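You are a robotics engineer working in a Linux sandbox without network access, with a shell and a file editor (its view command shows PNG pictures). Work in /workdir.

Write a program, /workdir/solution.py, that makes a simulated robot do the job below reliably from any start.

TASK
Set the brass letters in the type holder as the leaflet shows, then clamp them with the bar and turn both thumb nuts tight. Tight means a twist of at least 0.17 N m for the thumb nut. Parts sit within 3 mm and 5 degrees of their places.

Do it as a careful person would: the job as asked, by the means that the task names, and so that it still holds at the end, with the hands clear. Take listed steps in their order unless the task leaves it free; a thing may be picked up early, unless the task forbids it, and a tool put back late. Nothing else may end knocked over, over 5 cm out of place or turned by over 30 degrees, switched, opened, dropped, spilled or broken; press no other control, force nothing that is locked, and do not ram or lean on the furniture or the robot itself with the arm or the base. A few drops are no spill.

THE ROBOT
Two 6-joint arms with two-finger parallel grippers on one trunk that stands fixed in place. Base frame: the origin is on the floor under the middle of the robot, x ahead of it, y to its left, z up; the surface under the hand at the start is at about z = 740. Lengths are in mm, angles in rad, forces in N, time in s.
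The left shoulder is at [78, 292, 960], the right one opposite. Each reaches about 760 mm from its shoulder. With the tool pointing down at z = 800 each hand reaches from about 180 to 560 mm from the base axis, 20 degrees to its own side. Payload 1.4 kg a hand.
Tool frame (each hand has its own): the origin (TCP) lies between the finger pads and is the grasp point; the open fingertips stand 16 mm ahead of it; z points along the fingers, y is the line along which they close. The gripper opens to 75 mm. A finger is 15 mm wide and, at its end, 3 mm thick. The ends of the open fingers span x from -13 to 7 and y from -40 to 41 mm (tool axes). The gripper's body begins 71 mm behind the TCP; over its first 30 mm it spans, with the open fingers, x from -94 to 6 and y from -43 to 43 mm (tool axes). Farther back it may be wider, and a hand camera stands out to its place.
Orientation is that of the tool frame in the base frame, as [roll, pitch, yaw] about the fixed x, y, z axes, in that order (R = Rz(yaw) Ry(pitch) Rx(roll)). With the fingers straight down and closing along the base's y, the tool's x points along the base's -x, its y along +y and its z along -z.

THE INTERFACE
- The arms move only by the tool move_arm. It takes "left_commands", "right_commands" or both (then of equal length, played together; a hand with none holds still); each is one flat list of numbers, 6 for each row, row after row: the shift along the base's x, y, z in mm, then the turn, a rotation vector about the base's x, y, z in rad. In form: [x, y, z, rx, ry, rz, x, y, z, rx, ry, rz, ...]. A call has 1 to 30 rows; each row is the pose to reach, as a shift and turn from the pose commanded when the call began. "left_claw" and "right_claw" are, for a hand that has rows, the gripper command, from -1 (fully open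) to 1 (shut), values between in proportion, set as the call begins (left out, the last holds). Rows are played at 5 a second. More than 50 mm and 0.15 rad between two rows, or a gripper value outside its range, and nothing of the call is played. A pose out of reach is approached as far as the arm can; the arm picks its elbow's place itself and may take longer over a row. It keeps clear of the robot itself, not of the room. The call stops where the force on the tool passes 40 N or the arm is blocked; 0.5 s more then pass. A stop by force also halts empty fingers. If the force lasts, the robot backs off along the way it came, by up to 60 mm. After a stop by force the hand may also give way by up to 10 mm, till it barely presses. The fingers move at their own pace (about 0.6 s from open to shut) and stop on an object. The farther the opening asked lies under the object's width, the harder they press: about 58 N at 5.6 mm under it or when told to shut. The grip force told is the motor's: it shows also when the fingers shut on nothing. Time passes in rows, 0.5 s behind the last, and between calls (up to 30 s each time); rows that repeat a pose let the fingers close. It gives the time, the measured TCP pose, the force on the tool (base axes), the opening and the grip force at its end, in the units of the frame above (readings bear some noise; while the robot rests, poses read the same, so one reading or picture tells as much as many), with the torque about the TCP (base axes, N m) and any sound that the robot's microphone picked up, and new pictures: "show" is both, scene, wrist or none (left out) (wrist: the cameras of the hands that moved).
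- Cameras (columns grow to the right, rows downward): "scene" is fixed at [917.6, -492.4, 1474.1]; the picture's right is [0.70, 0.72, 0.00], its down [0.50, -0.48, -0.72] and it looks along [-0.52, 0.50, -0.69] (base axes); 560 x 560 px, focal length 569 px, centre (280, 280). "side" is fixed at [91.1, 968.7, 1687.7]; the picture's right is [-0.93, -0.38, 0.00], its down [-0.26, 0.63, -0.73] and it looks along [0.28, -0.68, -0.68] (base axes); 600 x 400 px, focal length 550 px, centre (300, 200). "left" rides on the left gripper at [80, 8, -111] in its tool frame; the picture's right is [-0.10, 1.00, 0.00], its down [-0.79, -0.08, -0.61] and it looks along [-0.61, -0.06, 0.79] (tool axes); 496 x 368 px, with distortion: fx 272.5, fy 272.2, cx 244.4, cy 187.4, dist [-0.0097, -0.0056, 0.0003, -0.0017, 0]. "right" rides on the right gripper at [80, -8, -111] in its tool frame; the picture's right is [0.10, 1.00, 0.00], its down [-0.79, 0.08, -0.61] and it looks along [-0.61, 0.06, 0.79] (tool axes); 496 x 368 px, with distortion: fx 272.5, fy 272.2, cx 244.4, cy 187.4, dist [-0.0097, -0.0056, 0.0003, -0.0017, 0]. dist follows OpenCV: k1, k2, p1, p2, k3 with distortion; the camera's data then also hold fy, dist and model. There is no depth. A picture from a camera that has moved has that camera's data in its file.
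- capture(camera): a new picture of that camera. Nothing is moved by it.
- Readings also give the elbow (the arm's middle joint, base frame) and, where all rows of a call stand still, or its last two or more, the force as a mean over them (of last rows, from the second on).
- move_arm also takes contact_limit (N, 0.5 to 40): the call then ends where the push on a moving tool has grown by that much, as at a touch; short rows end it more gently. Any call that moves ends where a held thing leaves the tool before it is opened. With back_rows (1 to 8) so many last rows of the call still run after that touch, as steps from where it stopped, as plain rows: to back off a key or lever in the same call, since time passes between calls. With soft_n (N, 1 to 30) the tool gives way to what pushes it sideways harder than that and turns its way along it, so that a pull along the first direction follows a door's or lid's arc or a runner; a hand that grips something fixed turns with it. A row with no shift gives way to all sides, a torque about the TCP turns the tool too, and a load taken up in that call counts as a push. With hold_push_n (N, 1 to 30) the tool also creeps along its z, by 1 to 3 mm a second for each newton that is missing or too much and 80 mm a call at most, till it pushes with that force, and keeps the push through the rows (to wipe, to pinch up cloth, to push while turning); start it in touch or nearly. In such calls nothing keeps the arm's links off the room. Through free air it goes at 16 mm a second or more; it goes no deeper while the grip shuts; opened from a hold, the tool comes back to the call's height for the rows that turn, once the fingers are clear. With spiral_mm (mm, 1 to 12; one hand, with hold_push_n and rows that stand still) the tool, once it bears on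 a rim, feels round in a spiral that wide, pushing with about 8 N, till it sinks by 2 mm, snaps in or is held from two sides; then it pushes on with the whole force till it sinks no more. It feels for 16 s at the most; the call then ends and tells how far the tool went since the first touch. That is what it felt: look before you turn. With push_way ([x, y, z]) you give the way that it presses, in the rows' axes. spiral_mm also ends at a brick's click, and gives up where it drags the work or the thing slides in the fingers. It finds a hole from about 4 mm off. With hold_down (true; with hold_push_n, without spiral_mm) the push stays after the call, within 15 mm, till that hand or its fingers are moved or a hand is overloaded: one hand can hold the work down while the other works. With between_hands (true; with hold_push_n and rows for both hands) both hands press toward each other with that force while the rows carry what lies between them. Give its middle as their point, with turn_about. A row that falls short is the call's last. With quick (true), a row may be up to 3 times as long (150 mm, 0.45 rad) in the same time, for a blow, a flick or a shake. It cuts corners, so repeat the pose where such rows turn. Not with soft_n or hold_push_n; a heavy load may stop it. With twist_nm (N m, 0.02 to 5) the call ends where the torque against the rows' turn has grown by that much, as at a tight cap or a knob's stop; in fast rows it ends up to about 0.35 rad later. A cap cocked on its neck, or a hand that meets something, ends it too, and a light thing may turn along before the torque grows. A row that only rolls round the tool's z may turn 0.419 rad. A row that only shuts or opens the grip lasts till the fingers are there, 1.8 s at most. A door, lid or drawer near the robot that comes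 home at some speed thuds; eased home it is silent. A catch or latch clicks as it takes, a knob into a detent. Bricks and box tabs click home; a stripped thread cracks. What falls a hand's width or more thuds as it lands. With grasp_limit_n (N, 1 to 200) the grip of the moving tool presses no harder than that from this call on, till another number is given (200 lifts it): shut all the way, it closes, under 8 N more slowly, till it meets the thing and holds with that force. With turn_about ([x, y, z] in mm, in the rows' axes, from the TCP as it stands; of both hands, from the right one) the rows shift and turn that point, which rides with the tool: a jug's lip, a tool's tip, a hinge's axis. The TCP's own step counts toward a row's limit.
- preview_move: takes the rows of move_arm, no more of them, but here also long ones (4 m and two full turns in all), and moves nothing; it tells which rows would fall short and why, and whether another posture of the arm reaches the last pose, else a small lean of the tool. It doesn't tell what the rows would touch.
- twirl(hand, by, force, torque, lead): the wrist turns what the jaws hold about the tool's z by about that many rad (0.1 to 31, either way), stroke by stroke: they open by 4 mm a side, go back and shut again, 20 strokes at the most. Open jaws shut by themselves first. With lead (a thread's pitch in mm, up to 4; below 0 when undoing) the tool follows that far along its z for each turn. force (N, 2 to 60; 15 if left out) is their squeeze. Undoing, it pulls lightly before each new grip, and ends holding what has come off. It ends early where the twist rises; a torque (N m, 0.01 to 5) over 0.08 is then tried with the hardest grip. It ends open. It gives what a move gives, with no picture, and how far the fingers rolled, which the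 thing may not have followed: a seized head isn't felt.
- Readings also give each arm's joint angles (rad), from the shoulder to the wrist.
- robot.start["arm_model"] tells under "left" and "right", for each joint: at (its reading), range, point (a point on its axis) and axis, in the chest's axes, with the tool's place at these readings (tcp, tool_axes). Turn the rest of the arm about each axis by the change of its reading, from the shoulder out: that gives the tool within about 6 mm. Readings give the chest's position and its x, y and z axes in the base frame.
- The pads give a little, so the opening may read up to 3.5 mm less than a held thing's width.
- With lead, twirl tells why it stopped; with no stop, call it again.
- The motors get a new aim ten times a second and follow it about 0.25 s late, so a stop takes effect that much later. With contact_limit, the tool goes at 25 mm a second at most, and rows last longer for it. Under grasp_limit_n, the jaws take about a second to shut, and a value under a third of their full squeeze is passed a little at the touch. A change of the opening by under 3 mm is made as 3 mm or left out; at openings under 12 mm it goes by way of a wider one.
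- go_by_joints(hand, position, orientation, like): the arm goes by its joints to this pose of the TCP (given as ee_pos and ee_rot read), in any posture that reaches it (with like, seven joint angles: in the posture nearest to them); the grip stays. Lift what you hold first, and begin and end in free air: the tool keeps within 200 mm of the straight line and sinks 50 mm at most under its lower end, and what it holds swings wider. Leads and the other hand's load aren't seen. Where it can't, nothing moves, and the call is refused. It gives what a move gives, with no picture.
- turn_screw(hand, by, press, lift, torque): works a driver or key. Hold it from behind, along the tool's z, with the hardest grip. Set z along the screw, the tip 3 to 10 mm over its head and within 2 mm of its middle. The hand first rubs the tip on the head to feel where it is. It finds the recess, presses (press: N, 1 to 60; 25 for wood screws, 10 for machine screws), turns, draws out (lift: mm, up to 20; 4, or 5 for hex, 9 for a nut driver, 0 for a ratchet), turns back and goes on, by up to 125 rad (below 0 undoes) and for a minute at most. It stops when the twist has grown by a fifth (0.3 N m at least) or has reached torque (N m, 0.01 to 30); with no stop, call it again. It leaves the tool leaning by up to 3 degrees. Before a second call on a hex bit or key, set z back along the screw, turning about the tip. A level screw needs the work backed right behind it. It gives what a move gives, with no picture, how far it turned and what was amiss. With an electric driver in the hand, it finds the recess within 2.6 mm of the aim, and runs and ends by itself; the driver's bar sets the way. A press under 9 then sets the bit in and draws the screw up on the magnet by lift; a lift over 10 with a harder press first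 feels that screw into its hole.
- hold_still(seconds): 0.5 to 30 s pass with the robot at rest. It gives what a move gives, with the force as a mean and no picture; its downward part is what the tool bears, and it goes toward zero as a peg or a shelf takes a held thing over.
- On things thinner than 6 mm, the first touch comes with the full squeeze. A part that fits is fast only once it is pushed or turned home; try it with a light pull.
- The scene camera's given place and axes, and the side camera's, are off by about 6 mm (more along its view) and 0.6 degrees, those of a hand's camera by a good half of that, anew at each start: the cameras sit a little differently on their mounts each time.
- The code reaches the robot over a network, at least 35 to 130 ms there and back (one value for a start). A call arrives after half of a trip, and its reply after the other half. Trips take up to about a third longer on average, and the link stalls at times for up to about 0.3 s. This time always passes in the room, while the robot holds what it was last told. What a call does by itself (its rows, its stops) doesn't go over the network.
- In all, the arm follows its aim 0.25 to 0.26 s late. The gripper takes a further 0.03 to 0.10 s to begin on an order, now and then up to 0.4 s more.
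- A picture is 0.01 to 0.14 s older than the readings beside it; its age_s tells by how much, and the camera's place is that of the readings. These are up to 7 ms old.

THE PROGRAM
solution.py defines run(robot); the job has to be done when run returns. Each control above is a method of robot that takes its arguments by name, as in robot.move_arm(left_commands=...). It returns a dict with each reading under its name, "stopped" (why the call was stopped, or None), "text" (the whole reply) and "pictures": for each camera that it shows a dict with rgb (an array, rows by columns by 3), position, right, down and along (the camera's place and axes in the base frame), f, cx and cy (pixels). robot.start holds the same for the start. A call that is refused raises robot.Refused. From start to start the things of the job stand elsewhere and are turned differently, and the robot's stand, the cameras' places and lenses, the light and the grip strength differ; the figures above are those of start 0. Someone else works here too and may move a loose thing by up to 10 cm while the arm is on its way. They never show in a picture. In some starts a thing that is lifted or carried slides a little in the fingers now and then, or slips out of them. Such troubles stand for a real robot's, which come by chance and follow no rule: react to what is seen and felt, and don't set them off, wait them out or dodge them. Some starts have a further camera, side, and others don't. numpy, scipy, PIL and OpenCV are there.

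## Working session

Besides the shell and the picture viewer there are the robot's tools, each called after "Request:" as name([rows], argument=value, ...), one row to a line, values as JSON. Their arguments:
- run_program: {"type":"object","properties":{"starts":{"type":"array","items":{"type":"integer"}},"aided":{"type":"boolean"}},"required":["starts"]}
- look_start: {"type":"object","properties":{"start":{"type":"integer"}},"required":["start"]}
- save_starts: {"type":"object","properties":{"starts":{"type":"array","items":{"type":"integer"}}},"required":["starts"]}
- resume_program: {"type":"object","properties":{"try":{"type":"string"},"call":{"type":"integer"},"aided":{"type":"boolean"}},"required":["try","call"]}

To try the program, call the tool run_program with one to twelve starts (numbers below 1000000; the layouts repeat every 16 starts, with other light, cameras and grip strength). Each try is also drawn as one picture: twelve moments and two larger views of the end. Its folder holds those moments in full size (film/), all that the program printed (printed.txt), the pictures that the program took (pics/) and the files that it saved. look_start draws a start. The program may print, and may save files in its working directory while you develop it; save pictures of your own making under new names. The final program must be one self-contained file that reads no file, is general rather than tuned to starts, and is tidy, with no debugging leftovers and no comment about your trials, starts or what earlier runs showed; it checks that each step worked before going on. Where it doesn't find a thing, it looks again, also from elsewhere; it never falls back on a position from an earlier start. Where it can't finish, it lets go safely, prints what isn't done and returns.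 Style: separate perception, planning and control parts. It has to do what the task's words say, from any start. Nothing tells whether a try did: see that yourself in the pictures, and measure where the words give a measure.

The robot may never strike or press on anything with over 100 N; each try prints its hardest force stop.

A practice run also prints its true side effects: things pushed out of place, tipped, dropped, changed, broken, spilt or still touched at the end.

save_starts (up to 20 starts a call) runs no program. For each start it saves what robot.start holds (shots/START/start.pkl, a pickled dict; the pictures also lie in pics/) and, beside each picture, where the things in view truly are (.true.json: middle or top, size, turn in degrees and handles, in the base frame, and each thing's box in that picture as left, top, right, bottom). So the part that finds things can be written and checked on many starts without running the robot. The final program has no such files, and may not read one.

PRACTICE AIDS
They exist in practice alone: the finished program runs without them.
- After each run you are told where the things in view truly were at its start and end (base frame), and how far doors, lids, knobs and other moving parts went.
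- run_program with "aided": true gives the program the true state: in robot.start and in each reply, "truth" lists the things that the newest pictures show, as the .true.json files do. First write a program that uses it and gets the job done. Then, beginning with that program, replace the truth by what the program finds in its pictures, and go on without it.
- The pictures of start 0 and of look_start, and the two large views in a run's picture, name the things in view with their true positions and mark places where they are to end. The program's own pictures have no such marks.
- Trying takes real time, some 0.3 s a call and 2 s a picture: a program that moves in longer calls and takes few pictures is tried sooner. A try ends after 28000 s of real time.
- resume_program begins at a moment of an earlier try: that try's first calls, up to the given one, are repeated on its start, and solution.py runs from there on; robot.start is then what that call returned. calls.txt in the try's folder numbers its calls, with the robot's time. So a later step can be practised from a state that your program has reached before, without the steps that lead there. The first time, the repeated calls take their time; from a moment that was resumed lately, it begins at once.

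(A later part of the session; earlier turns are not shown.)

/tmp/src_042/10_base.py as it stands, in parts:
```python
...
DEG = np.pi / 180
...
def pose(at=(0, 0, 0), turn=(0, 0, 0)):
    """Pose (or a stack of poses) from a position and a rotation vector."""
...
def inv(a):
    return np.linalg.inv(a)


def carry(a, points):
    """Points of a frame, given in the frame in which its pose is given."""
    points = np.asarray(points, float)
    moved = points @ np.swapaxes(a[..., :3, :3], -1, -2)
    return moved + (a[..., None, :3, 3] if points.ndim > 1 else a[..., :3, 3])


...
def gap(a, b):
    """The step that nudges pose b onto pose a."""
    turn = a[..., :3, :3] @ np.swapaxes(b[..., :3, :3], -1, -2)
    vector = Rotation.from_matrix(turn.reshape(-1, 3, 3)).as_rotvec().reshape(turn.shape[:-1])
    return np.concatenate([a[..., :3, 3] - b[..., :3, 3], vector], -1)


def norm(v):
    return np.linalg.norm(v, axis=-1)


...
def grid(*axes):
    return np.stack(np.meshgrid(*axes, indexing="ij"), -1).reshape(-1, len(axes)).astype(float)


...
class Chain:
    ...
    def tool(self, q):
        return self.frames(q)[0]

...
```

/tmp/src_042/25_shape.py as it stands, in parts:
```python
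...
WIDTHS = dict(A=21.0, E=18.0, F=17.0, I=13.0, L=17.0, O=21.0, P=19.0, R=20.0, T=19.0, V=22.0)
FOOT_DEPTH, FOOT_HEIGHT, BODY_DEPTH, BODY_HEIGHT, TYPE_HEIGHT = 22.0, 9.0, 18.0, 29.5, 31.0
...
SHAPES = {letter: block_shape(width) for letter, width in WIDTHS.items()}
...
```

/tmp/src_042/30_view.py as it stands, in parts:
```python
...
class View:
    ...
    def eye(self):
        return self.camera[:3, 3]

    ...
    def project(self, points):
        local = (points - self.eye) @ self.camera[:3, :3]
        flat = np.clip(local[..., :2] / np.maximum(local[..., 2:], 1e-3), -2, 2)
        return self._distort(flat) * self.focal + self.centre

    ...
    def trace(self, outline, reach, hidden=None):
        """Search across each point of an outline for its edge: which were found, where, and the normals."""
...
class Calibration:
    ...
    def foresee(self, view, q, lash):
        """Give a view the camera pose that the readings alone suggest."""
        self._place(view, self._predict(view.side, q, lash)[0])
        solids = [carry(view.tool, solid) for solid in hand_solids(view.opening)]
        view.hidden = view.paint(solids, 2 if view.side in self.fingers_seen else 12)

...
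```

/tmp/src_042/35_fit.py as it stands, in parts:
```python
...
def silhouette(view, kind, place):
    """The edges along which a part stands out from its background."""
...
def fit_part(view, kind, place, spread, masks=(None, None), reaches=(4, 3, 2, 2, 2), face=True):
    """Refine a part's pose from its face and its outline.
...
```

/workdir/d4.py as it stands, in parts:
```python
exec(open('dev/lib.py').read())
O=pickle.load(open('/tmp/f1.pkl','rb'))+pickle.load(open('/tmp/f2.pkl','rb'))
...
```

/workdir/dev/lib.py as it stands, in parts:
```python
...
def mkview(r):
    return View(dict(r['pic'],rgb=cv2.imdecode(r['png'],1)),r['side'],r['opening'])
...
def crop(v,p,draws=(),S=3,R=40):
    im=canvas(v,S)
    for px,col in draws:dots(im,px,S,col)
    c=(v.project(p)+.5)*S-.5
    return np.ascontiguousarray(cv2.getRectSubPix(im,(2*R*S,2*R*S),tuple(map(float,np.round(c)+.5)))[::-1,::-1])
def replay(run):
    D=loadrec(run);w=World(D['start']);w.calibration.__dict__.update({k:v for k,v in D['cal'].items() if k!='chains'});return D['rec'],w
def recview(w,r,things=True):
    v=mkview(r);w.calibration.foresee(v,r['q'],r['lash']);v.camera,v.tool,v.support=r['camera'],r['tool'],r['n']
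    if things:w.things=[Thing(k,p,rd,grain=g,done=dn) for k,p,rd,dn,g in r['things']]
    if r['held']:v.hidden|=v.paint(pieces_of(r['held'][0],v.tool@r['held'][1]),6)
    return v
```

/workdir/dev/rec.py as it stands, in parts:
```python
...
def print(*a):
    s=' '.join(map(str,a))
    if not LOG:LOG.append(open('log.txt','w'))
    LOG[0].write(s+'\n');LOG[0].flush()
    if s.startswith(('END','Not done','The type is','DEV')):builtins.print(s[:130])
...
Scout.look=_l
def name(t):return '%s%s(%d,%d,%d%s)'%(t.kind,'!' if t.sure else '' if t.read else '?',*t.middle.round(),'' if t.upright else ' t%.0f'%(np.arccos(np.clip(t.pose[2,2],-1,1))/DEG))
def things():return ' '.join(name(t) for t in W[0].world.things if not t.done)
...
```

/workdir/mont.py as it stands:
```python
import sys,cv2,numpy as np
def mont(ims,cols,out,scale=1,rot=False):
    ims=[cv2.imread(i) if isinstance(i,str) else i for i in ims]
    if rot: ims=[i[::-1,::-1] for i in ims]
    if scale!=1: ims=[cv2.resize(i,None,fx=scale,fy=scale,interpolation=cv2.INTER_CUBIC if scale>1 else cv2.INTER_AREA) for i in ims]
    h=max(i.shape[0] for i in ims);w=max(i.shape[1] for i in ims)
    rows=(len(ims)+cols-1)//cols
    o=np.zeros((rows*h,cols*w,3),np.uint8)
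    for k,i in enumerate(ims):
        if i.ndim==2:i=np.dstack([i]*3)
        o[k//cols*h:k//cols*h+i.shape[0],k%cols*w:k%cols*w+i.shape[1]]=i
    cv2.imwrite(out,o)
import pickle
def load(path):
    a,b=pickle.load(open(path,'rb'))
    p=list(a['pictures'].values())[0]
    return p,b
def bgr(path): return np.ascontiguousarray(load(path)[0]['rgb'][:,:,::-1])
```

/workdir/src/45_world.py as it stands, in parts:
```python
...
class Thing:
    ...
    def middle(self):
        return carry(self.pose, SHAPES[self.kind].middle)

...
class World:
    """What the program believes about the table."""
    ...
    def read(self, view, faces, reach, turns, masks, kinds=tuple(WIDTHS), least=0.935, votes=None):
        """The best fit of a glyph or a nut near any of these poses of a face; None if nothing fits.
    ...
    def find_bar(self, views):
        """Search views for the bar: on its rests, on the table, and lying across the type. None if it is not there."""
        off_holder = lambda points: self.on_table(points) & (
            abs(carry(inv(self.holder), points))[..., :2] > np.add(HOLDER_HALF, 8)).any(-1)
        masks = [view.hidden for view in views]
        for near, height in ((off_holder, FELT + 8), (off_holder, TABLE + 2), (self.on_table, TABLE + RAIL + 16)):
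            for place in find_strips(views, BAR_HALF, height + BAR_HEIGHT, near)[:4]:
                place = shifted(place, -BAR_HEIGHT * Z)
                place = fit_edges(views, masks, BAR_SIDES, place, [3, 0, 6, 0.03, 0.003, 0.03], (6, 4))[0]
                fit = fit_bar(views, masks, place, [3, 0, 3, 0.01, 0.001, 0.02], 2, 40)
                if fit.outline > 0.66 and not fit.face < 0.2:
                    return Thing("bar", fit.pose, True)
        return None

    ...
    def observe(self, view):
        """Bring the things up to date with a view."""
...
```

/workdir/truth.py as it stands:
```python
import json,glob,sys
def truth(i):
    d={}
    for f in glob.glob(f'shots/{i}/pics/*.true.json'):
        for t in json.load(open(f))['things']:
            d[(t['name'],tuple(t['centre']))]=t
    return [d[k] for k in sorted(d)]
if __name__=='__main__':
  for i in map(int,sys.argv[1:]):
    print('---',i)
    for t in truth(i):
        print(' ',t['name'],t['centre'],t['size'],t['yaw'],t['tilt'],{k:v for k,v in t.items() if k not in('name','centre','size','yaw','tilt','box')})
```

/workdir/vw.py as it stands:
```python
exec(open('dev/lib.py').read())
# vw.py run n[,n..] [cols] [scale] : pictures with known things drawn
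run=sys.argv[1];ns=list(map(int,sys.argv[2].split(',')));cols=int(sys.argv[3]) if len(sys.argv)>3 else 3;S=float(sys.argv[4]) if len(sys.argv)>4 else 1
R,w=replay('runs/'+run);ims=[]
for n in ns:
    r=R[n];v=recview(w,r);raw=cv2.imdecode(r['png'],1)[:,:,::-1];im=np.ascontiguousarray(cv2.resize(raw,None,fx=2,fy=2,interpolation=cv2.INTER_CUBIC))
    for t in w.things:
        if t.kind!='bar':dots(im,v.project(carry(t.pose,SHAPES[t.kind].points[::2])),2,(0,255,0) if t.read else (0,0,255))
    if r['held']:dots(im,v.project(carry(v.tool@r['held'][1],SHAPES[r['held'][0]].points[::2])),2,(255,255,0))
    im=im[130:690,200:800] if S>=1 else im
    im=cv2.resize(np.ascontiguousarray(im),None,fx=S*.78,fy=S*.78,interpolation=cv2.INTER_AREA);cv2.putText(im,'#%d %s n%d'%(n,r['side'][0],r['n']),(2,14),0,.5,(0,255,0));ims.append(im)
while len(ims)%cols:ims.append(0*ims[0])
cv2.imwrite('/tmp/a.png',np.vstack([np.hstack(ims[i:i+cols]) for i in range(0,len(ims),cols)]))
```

View /tmp/a.png

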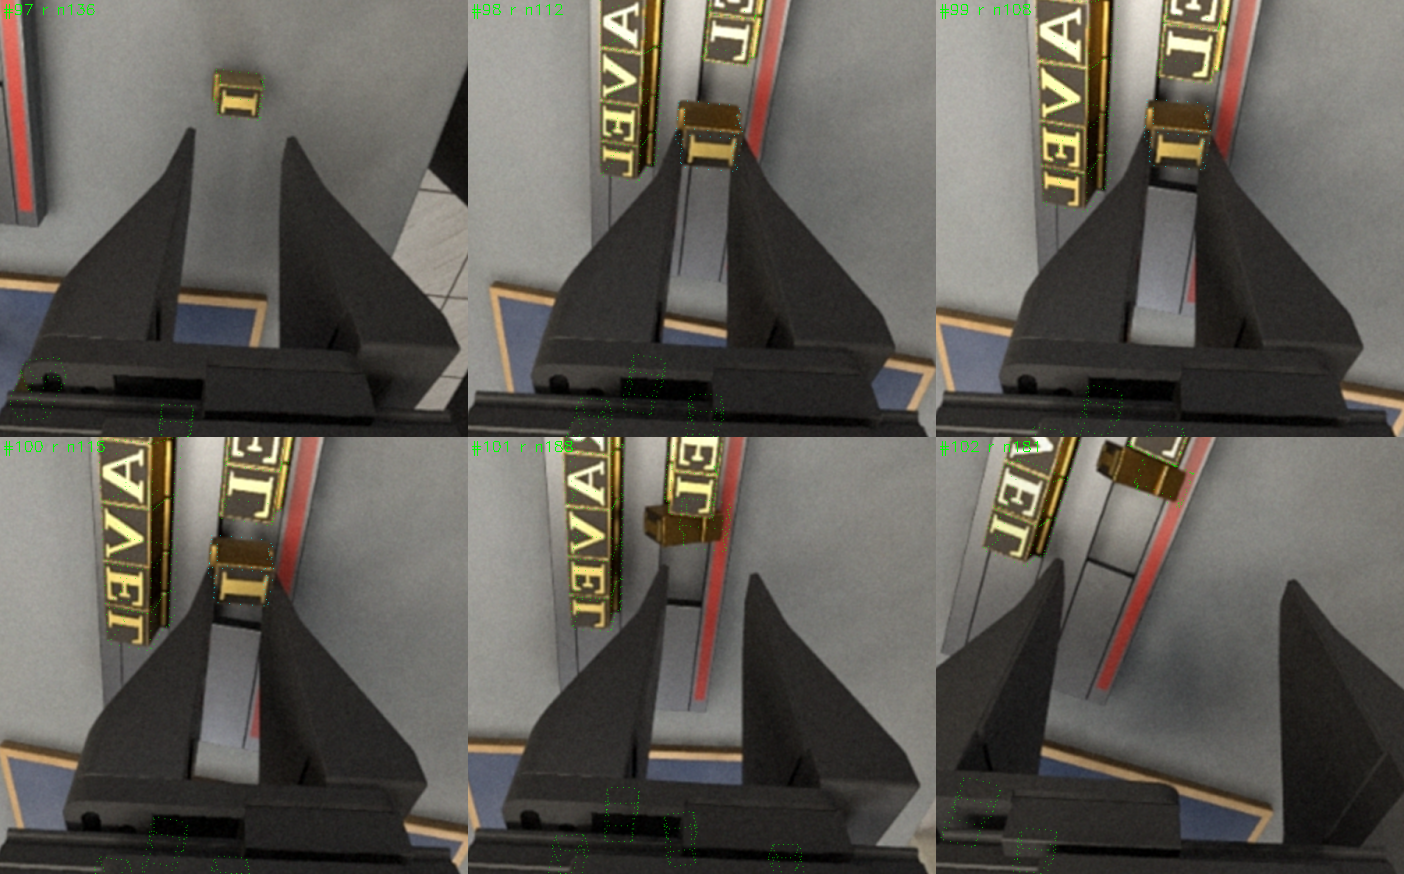

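```bash
cd /workdir && cat > d5.py <<'E'
import glob,re,numpy as np,collections
np.set_printoptions(precision=1,suppress=True,linewidth=170)
S=[]
for f in sorted(glob.glob('runs/04[0-7]_start*/log.txt')+glob.glob('runs/03[4-8]_start*/log.txt')):
    cur=None
    for l in open(f):
        if l.startswith('  seat'):cur=dict(f=f.split('/')[1],k=l.split()[1],held=[],moves=[],ok=None);S.append(cur)
        elif cur is not None:
            if ' held [' in l:cur['held'].append([float(x) for x in l.split('held [')[1].split(']')[0].split()])
            elif l.startswith('       '):cur['moves'].append((l.split()[0],[float(x) for x in l.split('[')[1].split(']')[0].split()]))
            elif 'stands' in l:cur['ok']=cur['ok'] or 'True' in l
            elif re.match(r'^(  )?[a-zA-Z]',l):cur=None
print(len(S))
by=collections.defaultdict(list)
for s in S:
    if len(s['held'])>1:by[s['k']].append(np.r_[s['held'][0][:3],s['held'][1][:3]])
for k,v in by.items():print(k,len(v),np.mean(v,0),np.std(v,0))
ok=[s for s in S if s['ok'] and s['moves']]
E=np.array([s['moves'][-1][1] for s in ok]);print('final ok',len(E),np.percentile(E,[0,1,5,50,95,99,100],0))
for s in S:
    if s['moves'] and (not s['ok'] or len(s['held'])>2 or abs(s['moves'][-1][1][0])>3.5 or abs(np.sum(s['held'],0)[2] if s['held'] else 0)>3):print(s['f'],s['k'],s['ok'],'z',[h[2] for h in s['held']],'end',s['moves'][-1][1])
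E
python d5.py; cat src/70_hand.py
```

```text
675
O 48 [ 0.4 -0.   0.1  0.1 -0.   0. ] [0.8 0.1 0.3 0.2 0.1 0.2]
R 139 [ 0.2 -0.   0.1  0.  -0.   0. ] [0.5 0.1 0.4 0.2 0.1 0.2]
A 95 [-0.  -0.   0.1 -0.  -0.   0.1] [0.5 0.1 0.4 0.2 0.1 0.2]
V 48 [ 0.1  0.  -0.1 -0.  -0.   0. ] [0.5 0.1 0.4 0.2 0.1 0.2]
E 140 [ 0.1 -0.1 -0.1  0.1 -0.  -0.1] [0.5 0.1 0.4 0.2 0.1 0.2]
L 92 [ 0.2 -0.   0.1  0.1  0.   0. ] [0.5 0.1 0.5 0.2 0.1 0.2]
T 47 [-0.   0.  -0.  -0.  -0.   0.1] [0.5 0.1 0.4 0.1 0.1 0.3]
I 48 [ 0.2 -0.1  0.4  0.   0.   0.3] [0.5 0.1 0.6 0.6 0.1 0.6]
final ok 656 [[-5.5 -5.9 -4.5]
 [-4.  -4.9 -3.8]
 [-3.4 -4.4 -3.2]
 [-0.9 -2.6 -1.6]
 [ 2.2 -0.3 -0.3]
 [ 2.7  0.2  0.9]
 [ 3.2  1.3  2.3]]
034_start26 R True z [0.4, 0.0] end [-3.8, -3.8, -1.6]
034_start27 E True z [-0.3, -0.3] end [-4.8, -3.7, -1.0]
034_start28 E True z [0.0, -0.2] end [-3.8, -3.5, -1.8]
034_start29 E True z [-0.5, -0.4] end [-3.7, -3.4, -1.5]
034_start29 L True z [0.5, 0.0] end [-3.6, -3.2, -0.6]
034_start29 I True z [0.1, -0.5] end [-4.4, -4.9, 0.9]
034_start29 E True z [-0.4, -0.2] end [-3.7, -3.3, -1.7]
037_start41 A True z [0.0, 0.4] end [-4.9, -3.9, -1.3]
037_start41 E True z [-0.0, -0.1] end [-3.7, -4.5, -2.1]
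037_start41 I True z [0.5, 0.4] end [-5.0, -4.6, -1.9]
037_start41 E True z [-0.2, 0.1] end [-3.9, -3.7, -1.7]
037_start42 E True z [-0.4, -0.3] end [-3.6, -4.3, -0.9]
037_start43 O True z [0.0, -0.0, -0.0] end [-0.7, -1.8, -0.5]
037_start43 E True z [-0.2, -0.4] end [-4.1, -4.4, -1.3]
037_start44 L True z [0.1, 0.0] end [-3.9, -4.3, -0.7]
037_start45 A True z [0.0, 0.2] end [-3.6, -0.2, -3.6]
037_start45 L True z [1.1, 0.4] end [-4.8, -3.2, -0.7]
046_start1021 R False z [0.3, 0.3] end [1.6, -15.5, -0.1]
046_start1021 E False z [0.7, -0.1] end [1.5, -15.4, -0.3]
046_start1021 A True z [0.6, 0.1] end [-3.8, -0.2, -2.3]
046_start1021 T True z [0.4, 0.2] end [-3.6, 0.3, -1.9]
046_start1021 I True z [0.2, -0.0] end [-4.0, -4.7, 1.2]
046_start47 L True z [0.0, -0.0] end [-4.0, -3.9, -1.2]
046_start50 L True z [-0.3, 0.0, -0.0] end [1.1, -2.0, -1.4]
046_start56 E None z [1.0, -0.0] end [-0.7, 7.1, 1.3]
046_start57 A True z [-0.1, -0.2] end [-3.9, -3.6, -1.6]
046_start57 E True z [-0.3, -0.2] end [-5.5, -4.0, -1.1]
046_start57 I True z [0.1, -0.0] end [-3.9, -4.2, -1.3]
047_start58 E True z [-0.1, 0.1, -0.0] end [-0.3, -4.9, -2.0]
047_start58 I False z [2.1, 1.8, 1.3] end [-8.0, -0.1, 1.4]
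047_start58 I False z [1.9, 1.9, 1.7] end [-7.4, 0.3, 0.7]
047_start59 I None z [1.7, 1.4, 1.1, 0.6] end [-9.2, 1.9, 11.3]
047_start59 I True z [1.9, 1.5] end [-1.7, -0.4, -3.1]
047_start60 L True z [0.4, 0.2] end [-3.7, -3.9, 0.0]
047_start61 T True z [0.5, 0.5] end [-3.7, -0.3, -3.0]
047_start63 O True z [0.2, -0.0, -0.2] end [-0.5, -2.6, -0.8]
047_start63 I True z [0.5, 0.1] end [-3.8, -5.2, -1.8]
047_start65 L True z [-0.2, -0.2, -0.2] end [1.9, -1.8, -1.4]
# ======================================================================================
# Control: one arm with soft, sticking joints
# ======================================================================================


class Interrupted(Exception):
    """A step did not go as meant; the job looks at things anew."""


class Hand:
    """Moves one arm along joint paths, making up for its friction, and takes its pictures."""

    STIFFNESS = np.array([80.0, 80, 80, 10, 10, 10])  # N m / rad
    SAG = np.array([0, -0.17, -0.18, 0, 0, 0]) * DEG
    SWAY = np.array([1, 1, -1, 1, 1, 1])

    def __init__(self, robot, side, chain, calibration):
        self.robot, self.side, self.chain, self.calibration = robot, side, chain, calibration
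        self.read(robot.start)
        self.aim = chain.tool(self.q)  # the pose last commanded, as far as it is known
        self.aim_known = False
        self.stickiness = np.ones(6)
        self.lash = np.zeros(6)
        self.bias = np.eye(4)  # from the calibrated pose to the one last seen; good nearby only
        self.held, self.hold, self.width = None, np.eye(4), 0.0  # a part, its pose in the tool, its width

    def read(self, reply):
        get = lambda name: np.array(reply[f"{self.side}_{name}"], float)
        self.q = self.chain.joints(pose(get("ee_pos"), Rotation.from_euler("xyz", get("ee_rot")).as_rotvec()))
        self.opening = float(get("opening"))
        self.reply = reply

    @property
    def tool(self):
        return self.bias @ self.calibration.tool(self.side, self.q, self.lash)

    def joints(self, tool):
        return self.calibration.joints(self.side, inv(self.bias) @ tool)

    def can_take(self, tools):
        return bool((self.chain.slack(self.joints(tools)) > 0.025).all())

    def balls(self, opening=None):
        """The hand and what it holds."""
        balls = hand_points(max(self.opening, opening or 0))
        if self.held is None:
            return balls
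        points = carry(self.hold, SHAPES[self.held.kind].points[::5])
        return np.vstack([balls, np.c_[points, np.zeros(len(points))]])

    def friction(self, q):
        """How far each joint trails its command before it moves."""
        usual = np.broadcast_to([0.42, 0.25, 0.85, 0.78, 0.9, 0.7], np.shape(q)).copy()
        usual[..., 1] += 0.112 * abs(self.chain.mechanics(q)[2][..., 1])
        return usual * DEG * self.stickiness

    def lean(self, q, force=(0, 0, 0), torque=(0, 0, 0)):
        """How far the command must lie from q to bear the load and exert this force and torque."""
        load = WEIGHTS.get(self.held.kind, 0.9) if self.held else 0.0
        wrench = np.r_[(np.asarray(force, float) + load * Z) / 1000, torque]
        return self.SAG + wrench @ self.chain.mechanics(q)[1] / self.STIFFNESS

    def _rows(self, tools):
        rows, last = gap(tools, self.aim), 0 * Z
        for row in rows:  # a turn goes on beyond half a circle without a jump
            last = row[3:] = min(row[3:], row[3:] - 2 * np.pi * unit(row[3:]), key=lambda turn: norm(turn - last))
        return [float(value) for value in rows.ravel()]

    def reaches(self, path):
        """Whether the robot would follow this joint path without meeting itself."""
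        some = np.linspace(0, len(path) - 1, min(len(path), 30)).round().astype(int)
        try:
            reply = self.robot.preview_move(**{f"{self.side}_commands": self._rows(self.chain.tool(path[some]))})
        except self.robot.Refused:
            return False
        return "every row is in reach" in reply["text"]

    def play(self, commands, opening=None, **options):
        """Command these joint angles, one a row."""
        commands = np.clip(commands, self.chain.limits[:, 0] + 0.003, self.chain.limits[:, 1] - 0.003)
        tools, last = [], self.aim
        for tool in self.chain.tool(commands):
            step = gap(tool, last)
            count = int(max(norm(step[:3]) / 48, norm(step[3:]) / 0.145)) + 1
            tools += [nudge(last, step * (k + 1) / count) for k in range(count)]
            last = tool
        if opening is not None:
            options[f"{self.side}_claw"] = float(np.clip(1 - 2 * opening / OPEN, -1, 1))
        for part in np.array_split(np.array(tools), (len(tools) + 29) // 30):
            self.read(self.robot.move_arm(**{f"{self.side}_commands": self._rows(part)}, **options))
            self.aim = part[-1]
            trouble = self.reply["stopped"] or next((text for text in ("out of reach", "short") if text in self.reply["text"]), None)
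            if trouble:
                self.forget_aim()
                raise Interrupted(f"the {self.side} arm stopped: {trouble}")

    def glide(self, path, opening=None, force=(0, 0, 0), free=True):
        """Follow a joint path, a point a row, leading each joint by its friction."""
        path = np.asarray(path)
        steps = np.diff(np.vstack([self.q, path]), axis=0)
        ahead = steps + np.vstack([steps[1:], 0 * steps[:1]])
        way = np.clip(ahead / (0.12 * DEG), -1, 1)
        commands = path + self.lean(path[-1], force)
        led = commands + 0.85 * way * self.friction(path)
        self.play([*led, led[-1], led[-1], commands[-1]], opening)
        self.lash = np.where(abs(way[-1]) == 1, way[-1], self.lash)
        if free and self.aim_known and len(path) > 2:
            steady = (abs(way[-3:].sum(0)) == 3) & (abs(steps[-3:].sum(0)) > 1.5 * DEG)
            behind = (path[-1] - self.q) * way[-1] / self.friction(self.q)
            self.stickiness = np.clip(self.stickiness + 0.15 * steady * np.clip(behind, -0.5, 0.5), 0.65, 1.5)

    def shaken(self, q, rows, high=1.55, low=0.7, joints=1.0):
        """Commands that rock the joints about q, ever less, so that friction lets them find it."""
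        swing = np.linspace(high, low, rows) * (-1.0) ** (np.arange(rows) // 2)
        return [*(q + swing[:, None] * self.SWAY * joints * self.friction(q)), q]

    def settle(self, q, rows, high=1.55):
        """Come to rest at q, from nearby. Where the arm ends up tells where it is commanded to."""
        self.play(self.shaken(q + self.lean(q), rows, high))
        self.lash = np.zeros(6)
        error = gap(self.chain.tool(self.q), self.chain.tool(q))
        self.aim = nudge(self.aim, error * (np.interp(norm(error[:3]), (2, 4), (0.25, 0.6)) if self.aim_known else 1.0))

    def forget_aim(self):
        self.aim, self.aim_known = self.chain.tool(self.q + self.SAG), False

    def find_aim(self):
        """Learn, in free air, which pose the arm is commanded to."""
        for last in (False, False, False, True):
            if not self.aim_known:
                q = np.clip(self.q, self.chain.limits[:, 0] + 0.07, self.chain.limits[:, 1] - 0.07)
                self.settle(q, 20)
                self.aim_known = last or abs(self.q - q).max() < 0.6 * DEG

    def line(self, goals, step=12.0):
        """Joint path of straight moves through true tool poses."""
        start, tools = self.tool, []
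        for goal in np.reshape(goals, (-1, 4, 4)):
            whole = gap(goal, start)
            count = int(max(norm(whole[:3]) / step, norm(whole[3:]) * 250 / step)) + 1
            tools.append(nudge(start, np.outer(np.arange(1, count + 1) / count, whole)))
            start = goal
        if not self.can_take(np.concatenate(tools)):
            raise Interrupted(f"the {self.side} arm does not reach that far")
        return self.joints(np.concatenate(tools))

    def go(self, goals, step=12.0, force=(0, 0, 0), free=True):
        self.glide(self.line(goals, step), force=force, free=free)

    def way_up(self, shift):
        """Joint path up by a shift; where the arm is too short for that, it swings back from the shoulder."""
        path = [self.q]
        for q in self.joints(shifted(self.tool, np.outer(np.arange(1, 5) / 4, shift))):
            path.append(q if self.chain.slack(q) > 0.025 else path[-1] - shift[2] / 1800 * np.eye(6)[1])
        return np.array(path[1:])

    def retreat(self):
        """Draw back from the work, and forward as well if the robot's own body is in the way."""
        back = gap(standoff(self.tool), self.tool)[:3]
        ways = [self.way_up(shift) for shift in (back, LIFT * (Z + 0.4 * X), LIFT * (Z + X))]
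        self.glide(next(filter(self.reaches, ways), ways[0]))

    def is_caught(self, load=0 * Z):
        """Pull upward lightly. Tells whether the hand stays where it is."""
        low = self.tool
        self.glide(self.way_up(9 * Z), force=load, free=False)
        return gap(self.tool, low)[2] < 3

    def arrive(self, goal, within):
        """Go to a pose in free air and come to rest close to it."""
        self.go(goal)
        for rows in (8, 14):
            error = gap(goal, self.tool)
            if norm(error[:3]) + 20 * norm(error[3:]) > within:
                self.settle(self.joints(goal), rows)

    def close_in(self, goal):
        """Make up what still lacks to a pose, rocking only gently, for the fingers are round a part."""
        for _ in range(3):
            if norm(gap(goal, self.tool)[:3]) > 2.5:
                self.settle(self.line(goal)[-1], 6, 1.3)

    def press(self, goal, force, rows=8, high=1.3):
        """Bear on what is in the way at a pose, with a force, shaking off the joints' friction."""
        q = self.line(goal)[-1]
        self.play(self.shaken(q + self.lean(q, force), rows, high))

    def twist(self):
        """The torque with which what the hand holds resists a clockwise turn."""
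        return self.reply[f"{self.side}_ft_torque"][2]

    def relax(self):
        """Stop bearing on anything."""
        self.play([self.q + self.lean(self.q)] * 2)

    def grip(self, opening, force=200.0, rows=2):
        """Open or shut the fingers while the arm holds still."""
        self.read(self.robot.move_arm(**{f"{self.side}_commands": [0.0] * 6 * rows, "grasp_limit_n": force,
                                         f"{self.side}_claw": float(np.clip(1 - 2 * opening / OPEN, -1, 1))}))

    def picture(self):
        return self.robot.capture(camera=self.side)["pictures"][self.side]
```

```bash
cd /workdir && grep -A12 "seat I" runs/047_start59/log.txt | grep -v "^       " | cut -c1-130 | head -12; cat > d6.py <<'E'
exec(open('dev/lib.py').read())
ims=[]
for spec in sys.argv[1:]:
    run,n=spec.split(',');R,w=replay('runs/'+run);r=R[int(n)];k,hold=r['held']
    v=mkview(r);w.calibration.foresee(v,r['q'],r['lash']);v.camera,v.tool=r['camera'],r['tool']
    p=v.tool@hold;masks=(v.hidden,v.hidden);axes=np.kron(np.eye(2),v.tool[:3,:3])
    snug=axes*[0.8,0.3,0.8,0.006,0.015,0.006]
    print(spec,'hold',hold[:3,3],'pitch',np.arccos(-hold[2,2])/DEG,'opening',r['opening'])
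    P=[p]
    for i in range(4):
        f=fit_part(v,k,P[-1],snug,masks,(5,3,2,2));P.append(f.pose);print('  ',gap(inv(v.tool)@f.pose,hold)*[1,1,1,57,57,57],'%.3f %.2f'%(f.face,f.outline))
    for q in (p,P[-1]):
        o=silhouette(v,k,q);good,found,normal=v.trace(o,3,v.hidden)
        ims.append(crop(v,carry(p,SHAPES[k].middle),[(v.project(o.points),(0,255,0)),(found[good],(0,0,255)),(v.project(carry(q,grid([-9,9],np.linspace(-.5,.5,9)*WIDTHS[k],[TYPE_HEIGHT]))),(255,255,0))],S=7,R=32))
cv2.imwrite('/tmp/a.png',np.vstack([np.hstack(ims[i:i+2]) for i in range(0,len(ims),2)]))
E
python d6.py 047_start58,98 047_start58,122; cat src/20_kit.py | head -75
```

```text
  seat I  [t764 c459]
     look #86 r t767 n118 jump [ 1.  -0.   0.4] held [-0.1  0.   1.7 -0.   1.1  0.1] f0.98 o0.68
     look #87 r t769 n97 jump [-0.8  0.5 -0.4] held [-0.3  0.   1.4  0.   1.2 -0. ] f0.99 o0.63
     look #88 r t784 n106 jump [ 0.3 -0.9  0.1] held [-0.2 -0.   1.1 -0.1  0.9  0.1] f0.98 o0.49
--
  seat I  [t863 c520]
     look #97 r t866 n101 jump [ 0.3 -0.3  0.1] held [-0.   0.   1.9  0.   1.4 -0. ] f0.99 o0.57
     look #98 r t871 n104 jump [-0.3  0.5  0.1] held [-0.3  0.1  1.5 -0.   1.3  0.1] f0.99 o0.57
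     look #99 r t886 n171 jump [ 0.6  0.6 -0.3]
     stands I True 0.99 [0.  1.7] 1.2
  pick E!(484,128,763) left w18 cost 2.4   [t886 c535]
     look #100 l t899 n199 jump [-0.3 -0.8 -0.3]
047_start58,98 hold [ 1.05 -0.   33.37] pitch 10.21741569372197 opening 16.9
   [-0.15  0.21  2.1   0.12  1.28  0.01] 0.990 0.80
   [-0.77  0.31  3.89  0.16  2.16  0.04] 0.992 0.69
   [-1.3   0.38  5.08  0.18  2.57  0.07] 0.992 0.67
   [-1.84  0.44  6.08  0.2   2.76  0.07] 0.992 0.65
047_start58,122 hold [ 1.98 -0.   33.05] pitch 9.79206894257391 opening 16.9
   [ 0.13  0.26  1.92 -0.01  0.73  0.11] 0.989 0.76
   [-0.39  0.39  3.75 -0.08  1.71  0.24] 0.993 0.59
   [-0.98  0.51  5.12 -0.13  2.17  0.3 ] 0.993 0.53
   [-1.51  0.6   6.13 -0.18  2.37  0.33] 0.993 0.52
# ======================================================================================
# What is known of the hand, the kit and the leaflet
# ======================================================================================

SIDES = ("left", "right")
OPEN = 75.0
TIP = 16.0  # the fingertips stand this far ahead of the TCP
FLARE = ((-62, -50, -36, -22, -10, 0, 8, 16), (-92, -68, -50, -36, -25, -16, -10, -6.5))  # far edge: z, x
TABLE, FELT = 740.0, 748.0

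# The holder's frame lies under its middle; x points from the red stripe to the far slot.
HOLDER_HALF = (43.0, 135.0)
FLOOR, RAIL, SPINE, BAR_SEAT, STUD_TOP = 8.0, 16.0, 17.0, 19.0, 37.0
SLOT_INNER, SLOT_OUTER = 8.5, 32.3
STRIPE = (-40.7, -34.5, 125.5)
STUD_Y = 112.5
STUDS = np.array([[0, -STUD_Y, 0], [0, STUD_Y, 0]])
PITCH, THREAD_TOP = 1.0, 33.0  # a nut slips on a stud till its underside is at THREAD_TOP
FELT_HALF, TRAY_HALF = (139.0, 104.0), (145.0, 110.0)

# The leaflet: each word runs from -y to +y in its slot, glyph tops toward +x.
ROWS = (("ORRAVEL", 1, 70.2), ("ATELIER", -1, 63.8))  # word, side of the spine, half length
SPARES = "FP"
KIT = (*ROWS[0][0], *ROWS[1][0], *SPARES, "bar", "nut", "nut")
REVERSIBLE = ("O", "I")  # these look the same when turned by half a circle

# Kinds of edges: the change of colour on going outward across them.
DARK, LIGHT, BLUE, RED, BRASS, STEEL, STEEL_FOOT = range(7)
EDGE_COLOURS = np.array([[1 / 3, 1 / 3, 1 / 3], [-1 / 3, -1 / 3, -1 / 3], [0.5, 0, -0.5], [-0.5, 0.5, 0]], np.float32)


@dataclass
class Outline:
    """Points on the edges of a body, each with the edge's direction, outward side and kind."""

    points: np.ndarray
    along: np.ndarray
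    outward: np.ndarray
    kind: np.ndarray

    @staticmethod
    def of(edges, spacing):
        rows = []
        for a, b, outward, kind in edges:
            a, b = np.array(a, float), np.array(b, float)
            count = max(1, int(norm(b - a) / spacing))
            for t in (np.arange(count) + 0.75) / (count + 0.5):
                rows.append([*(a + t * (b - a)), *unit(b - a), *outward, kind])
        rows = np.array(rows).reshape(-1, 10)
        return Outline(rows[:, :3], rows[:, 3:6], rows[:, 6:9], rows[:, 9].astype(int))

    def at(self, place):
        turn = place[:3, :3].T
        return Outline(carry(place, self.points), self.along @ turn, self.outward @ turn, self.kind)

    def seen_from(self, eye):
        """Without the lower edges of sides that are turned away from a camera, or nearly so."""
        return self[(self.kind != STEEL_FOOT) | ((unit(eye - self.points) * self.outward).sum(1) > 0.2)]

    def __add__(self, other):
        return Outline(*map(np.concatenate, zip(astuple(self), astuple(other))))

    def __getitem__(self, keep):
        return Outline(self.points[keep], self.along[keep], self.outward[keep], self.kind[keep])


def rectangle(x0, x1, half_y, z, kind):
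    return [((x0, -half_y, z), (x0, half_y, z), -X, kind), ((x1, -half_y, z), (x1, half_y, z), X, kind),
            ((x0, -half_y, z), (x1, -half_y, z), -Y, kind), ((x0, half_y, z), (x1, half_y, z), Y, kind)]


def holder_outline():
    edges = rectangle(*STRIPE, RAIL, RED)
    x, y = HOLDER_HALF
    for _, s, half in ROWS:
```

View /tmp/a.png

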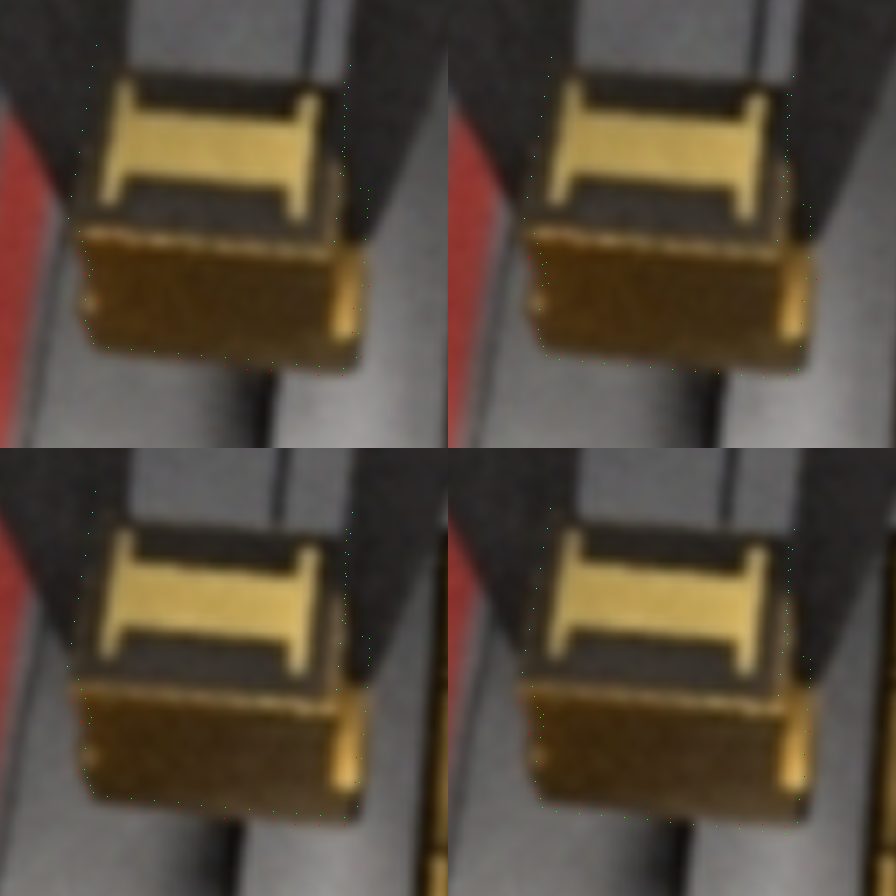

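```bash
cd /workdir && awk '/look #126/{f=1} f' runs/047_start58/log.txt | grep -v "stands" | head -44 | cut -c1-130
```

```text
     look #126 r t1148 n176 jump [ 0.4  0.2 -0.4]
  proofread   [t1148 c686]
     look #127 r t1151 n168 jump [ 0.7  0.  -0.8]
     look #128 r t1151 n169 jump [ 0.  -0.1  0.1]
     look #129 r t1154 n192 jump [ 0.4  0.3 -1.2]
     look #130 r t1154 n191 jump [-0.  0. -0.]
  inspect I(403,-95,763)  [t1154 c694]
     look #131 r t1156 n149 jump [-0.1  1.2  0.3]
  inspect nut?(416,-95,768 t90)  [t1156 c697]
     look #132 r t1160 n0 jump [ 0. -0.  0.]
  inspect nut?(416,-95,768 t90)  [t1160 c700]
     look #133 r t1169 n135 jump [0.4 0.3 1.8]
  inspect L?(414,-94,766 t96)  [t1169 c704]
     look #134 r t1180 n79 jump [-0.6  0.3  1. ]
  inspect L?(414,-94,766 t96)  [t1180 c708]
     look #135 r t1188 n192 jump [ 0.4 -0.1  1.4]
  search   [t1188 c712]
     look #136 r t1192 n143 jump [-0.   0.3  0.6]
  search   [t1192 c715]
     look #137 r t1195 n194 jump [0.  0.4 0.4]
  search   [t1195 c718]
     look #138 r t1198 n142 jump [-0.1  0.4  0.5]
  search   [t1198 c721]
     look #139 r t1204 n215 jump [0.1 0.  0.2]
  search   [t1204 c724]
     look #140 r t1208 n159 jump [ 0.6 -0.6  0.9]
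  search   [t1208 c727]
     look #141 r t1210 n135 jump [ 1.7 -0.8  0.6]
  search   [t1210 c730]
     look #142 r t1215 n93 jump [-0.   0.5  0.7]
  search   [t1215 c733]
     look #143 l t1226 n183 jump [ 0.2 -0.7  0.5]
  search   [t1226 c738]
     look #144 r t1237 n136 jump [-0.1 -0.7  0.1]
  search   [t1237 c743]
     look #145 r t1242 n85 jump [-0.1 -0.5 -0.2]
  search   [t1242 c746]
     look #146 l t1252 n100 jump [ 0.3 -0.   0.2]
  search   [t1252 c751]
     look #147 l t1255 n81 jump [-0.7  0.9 -0. ]
  search   [t1255 c754]
     look #148 l t1260 n130 jump [ 0.3 -0.1  0.1]
  search   [t1260 c757]
     look #149 r t1267 n140 jump [-1.  -0.4  1.1]
```

```bash
cd /workdir && python vw.py 047_start58 131,133,134,135,136,137 3; cat > d7.py <<'E'
exec(open('dev/lib.py').read())
run=sys.argv[1];R,w=replay('runs/'+run);x,y=map(int,sys.argv[2].split(','))
def name(t):return '%s%s(%d,%d,%d%s)'%(t.kind,'=' if t.done else '' if t.read else '?',*t.middle.round(),'' if t.upright else ' t%.0f'%(np.arccos(np.clip(t.pose[2,2],-1,1))/DEG))
near=lambda:' '.join(name(t) for t in w.things if norm(t.middle[:2]-(x,y))<30)
_m=World.merge
def merge(s,t):
    a=name(t);_m(s,t)
    if t not in s.things:print('     merged away',a)
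World.merge=merge
_f=World.follow
def follow(s,v,t):
    r=_f(s,v,t)
    if not r:print('     not there',name(t))
    return r
World.follow=follow
for n in map(int,sys.argv[3].split(',')):
    v=recview(w,R[n]);print('#',n,near());w.observe(v);print('   ->',near())
E
python d7.py 047_start58 414,-94 131,133,134,135,136,137
```

```text
# 131 L=(410,-110,763) I(403,-95,763)
   -> L=(410,-110,763) I(403,-95,763) nut?(416,-95,768 t90)
# 133 L=(410,-110,763) I(403,-95,763) nut?(416,-95,768 t90)
     not there I(403,-95,763)
     merged away L(409,-109,763)
   -> L=(410,-110,763) L?(414,-94,766 t96)
# 134 L=(410,-110,763) L?(414,-94,766 t96)
   -> L=(410,-110,763) L?(414,-94,766 t96)
# 135 L=(410,-110,763) L?(414,-94,766 t96)
     merged away L(408,-110,763)
     merged away L(408,-110,763)
   -> L=(410,-110,763)
# 136 L=(410,-110,763)
     merged away L(406,-111,765 t12)
   -> L=(410,-110,763)
# 137 L=(410,-110,763)
     merged away lump?(417,-92,769)
   -> L=(410,-110,763)
```

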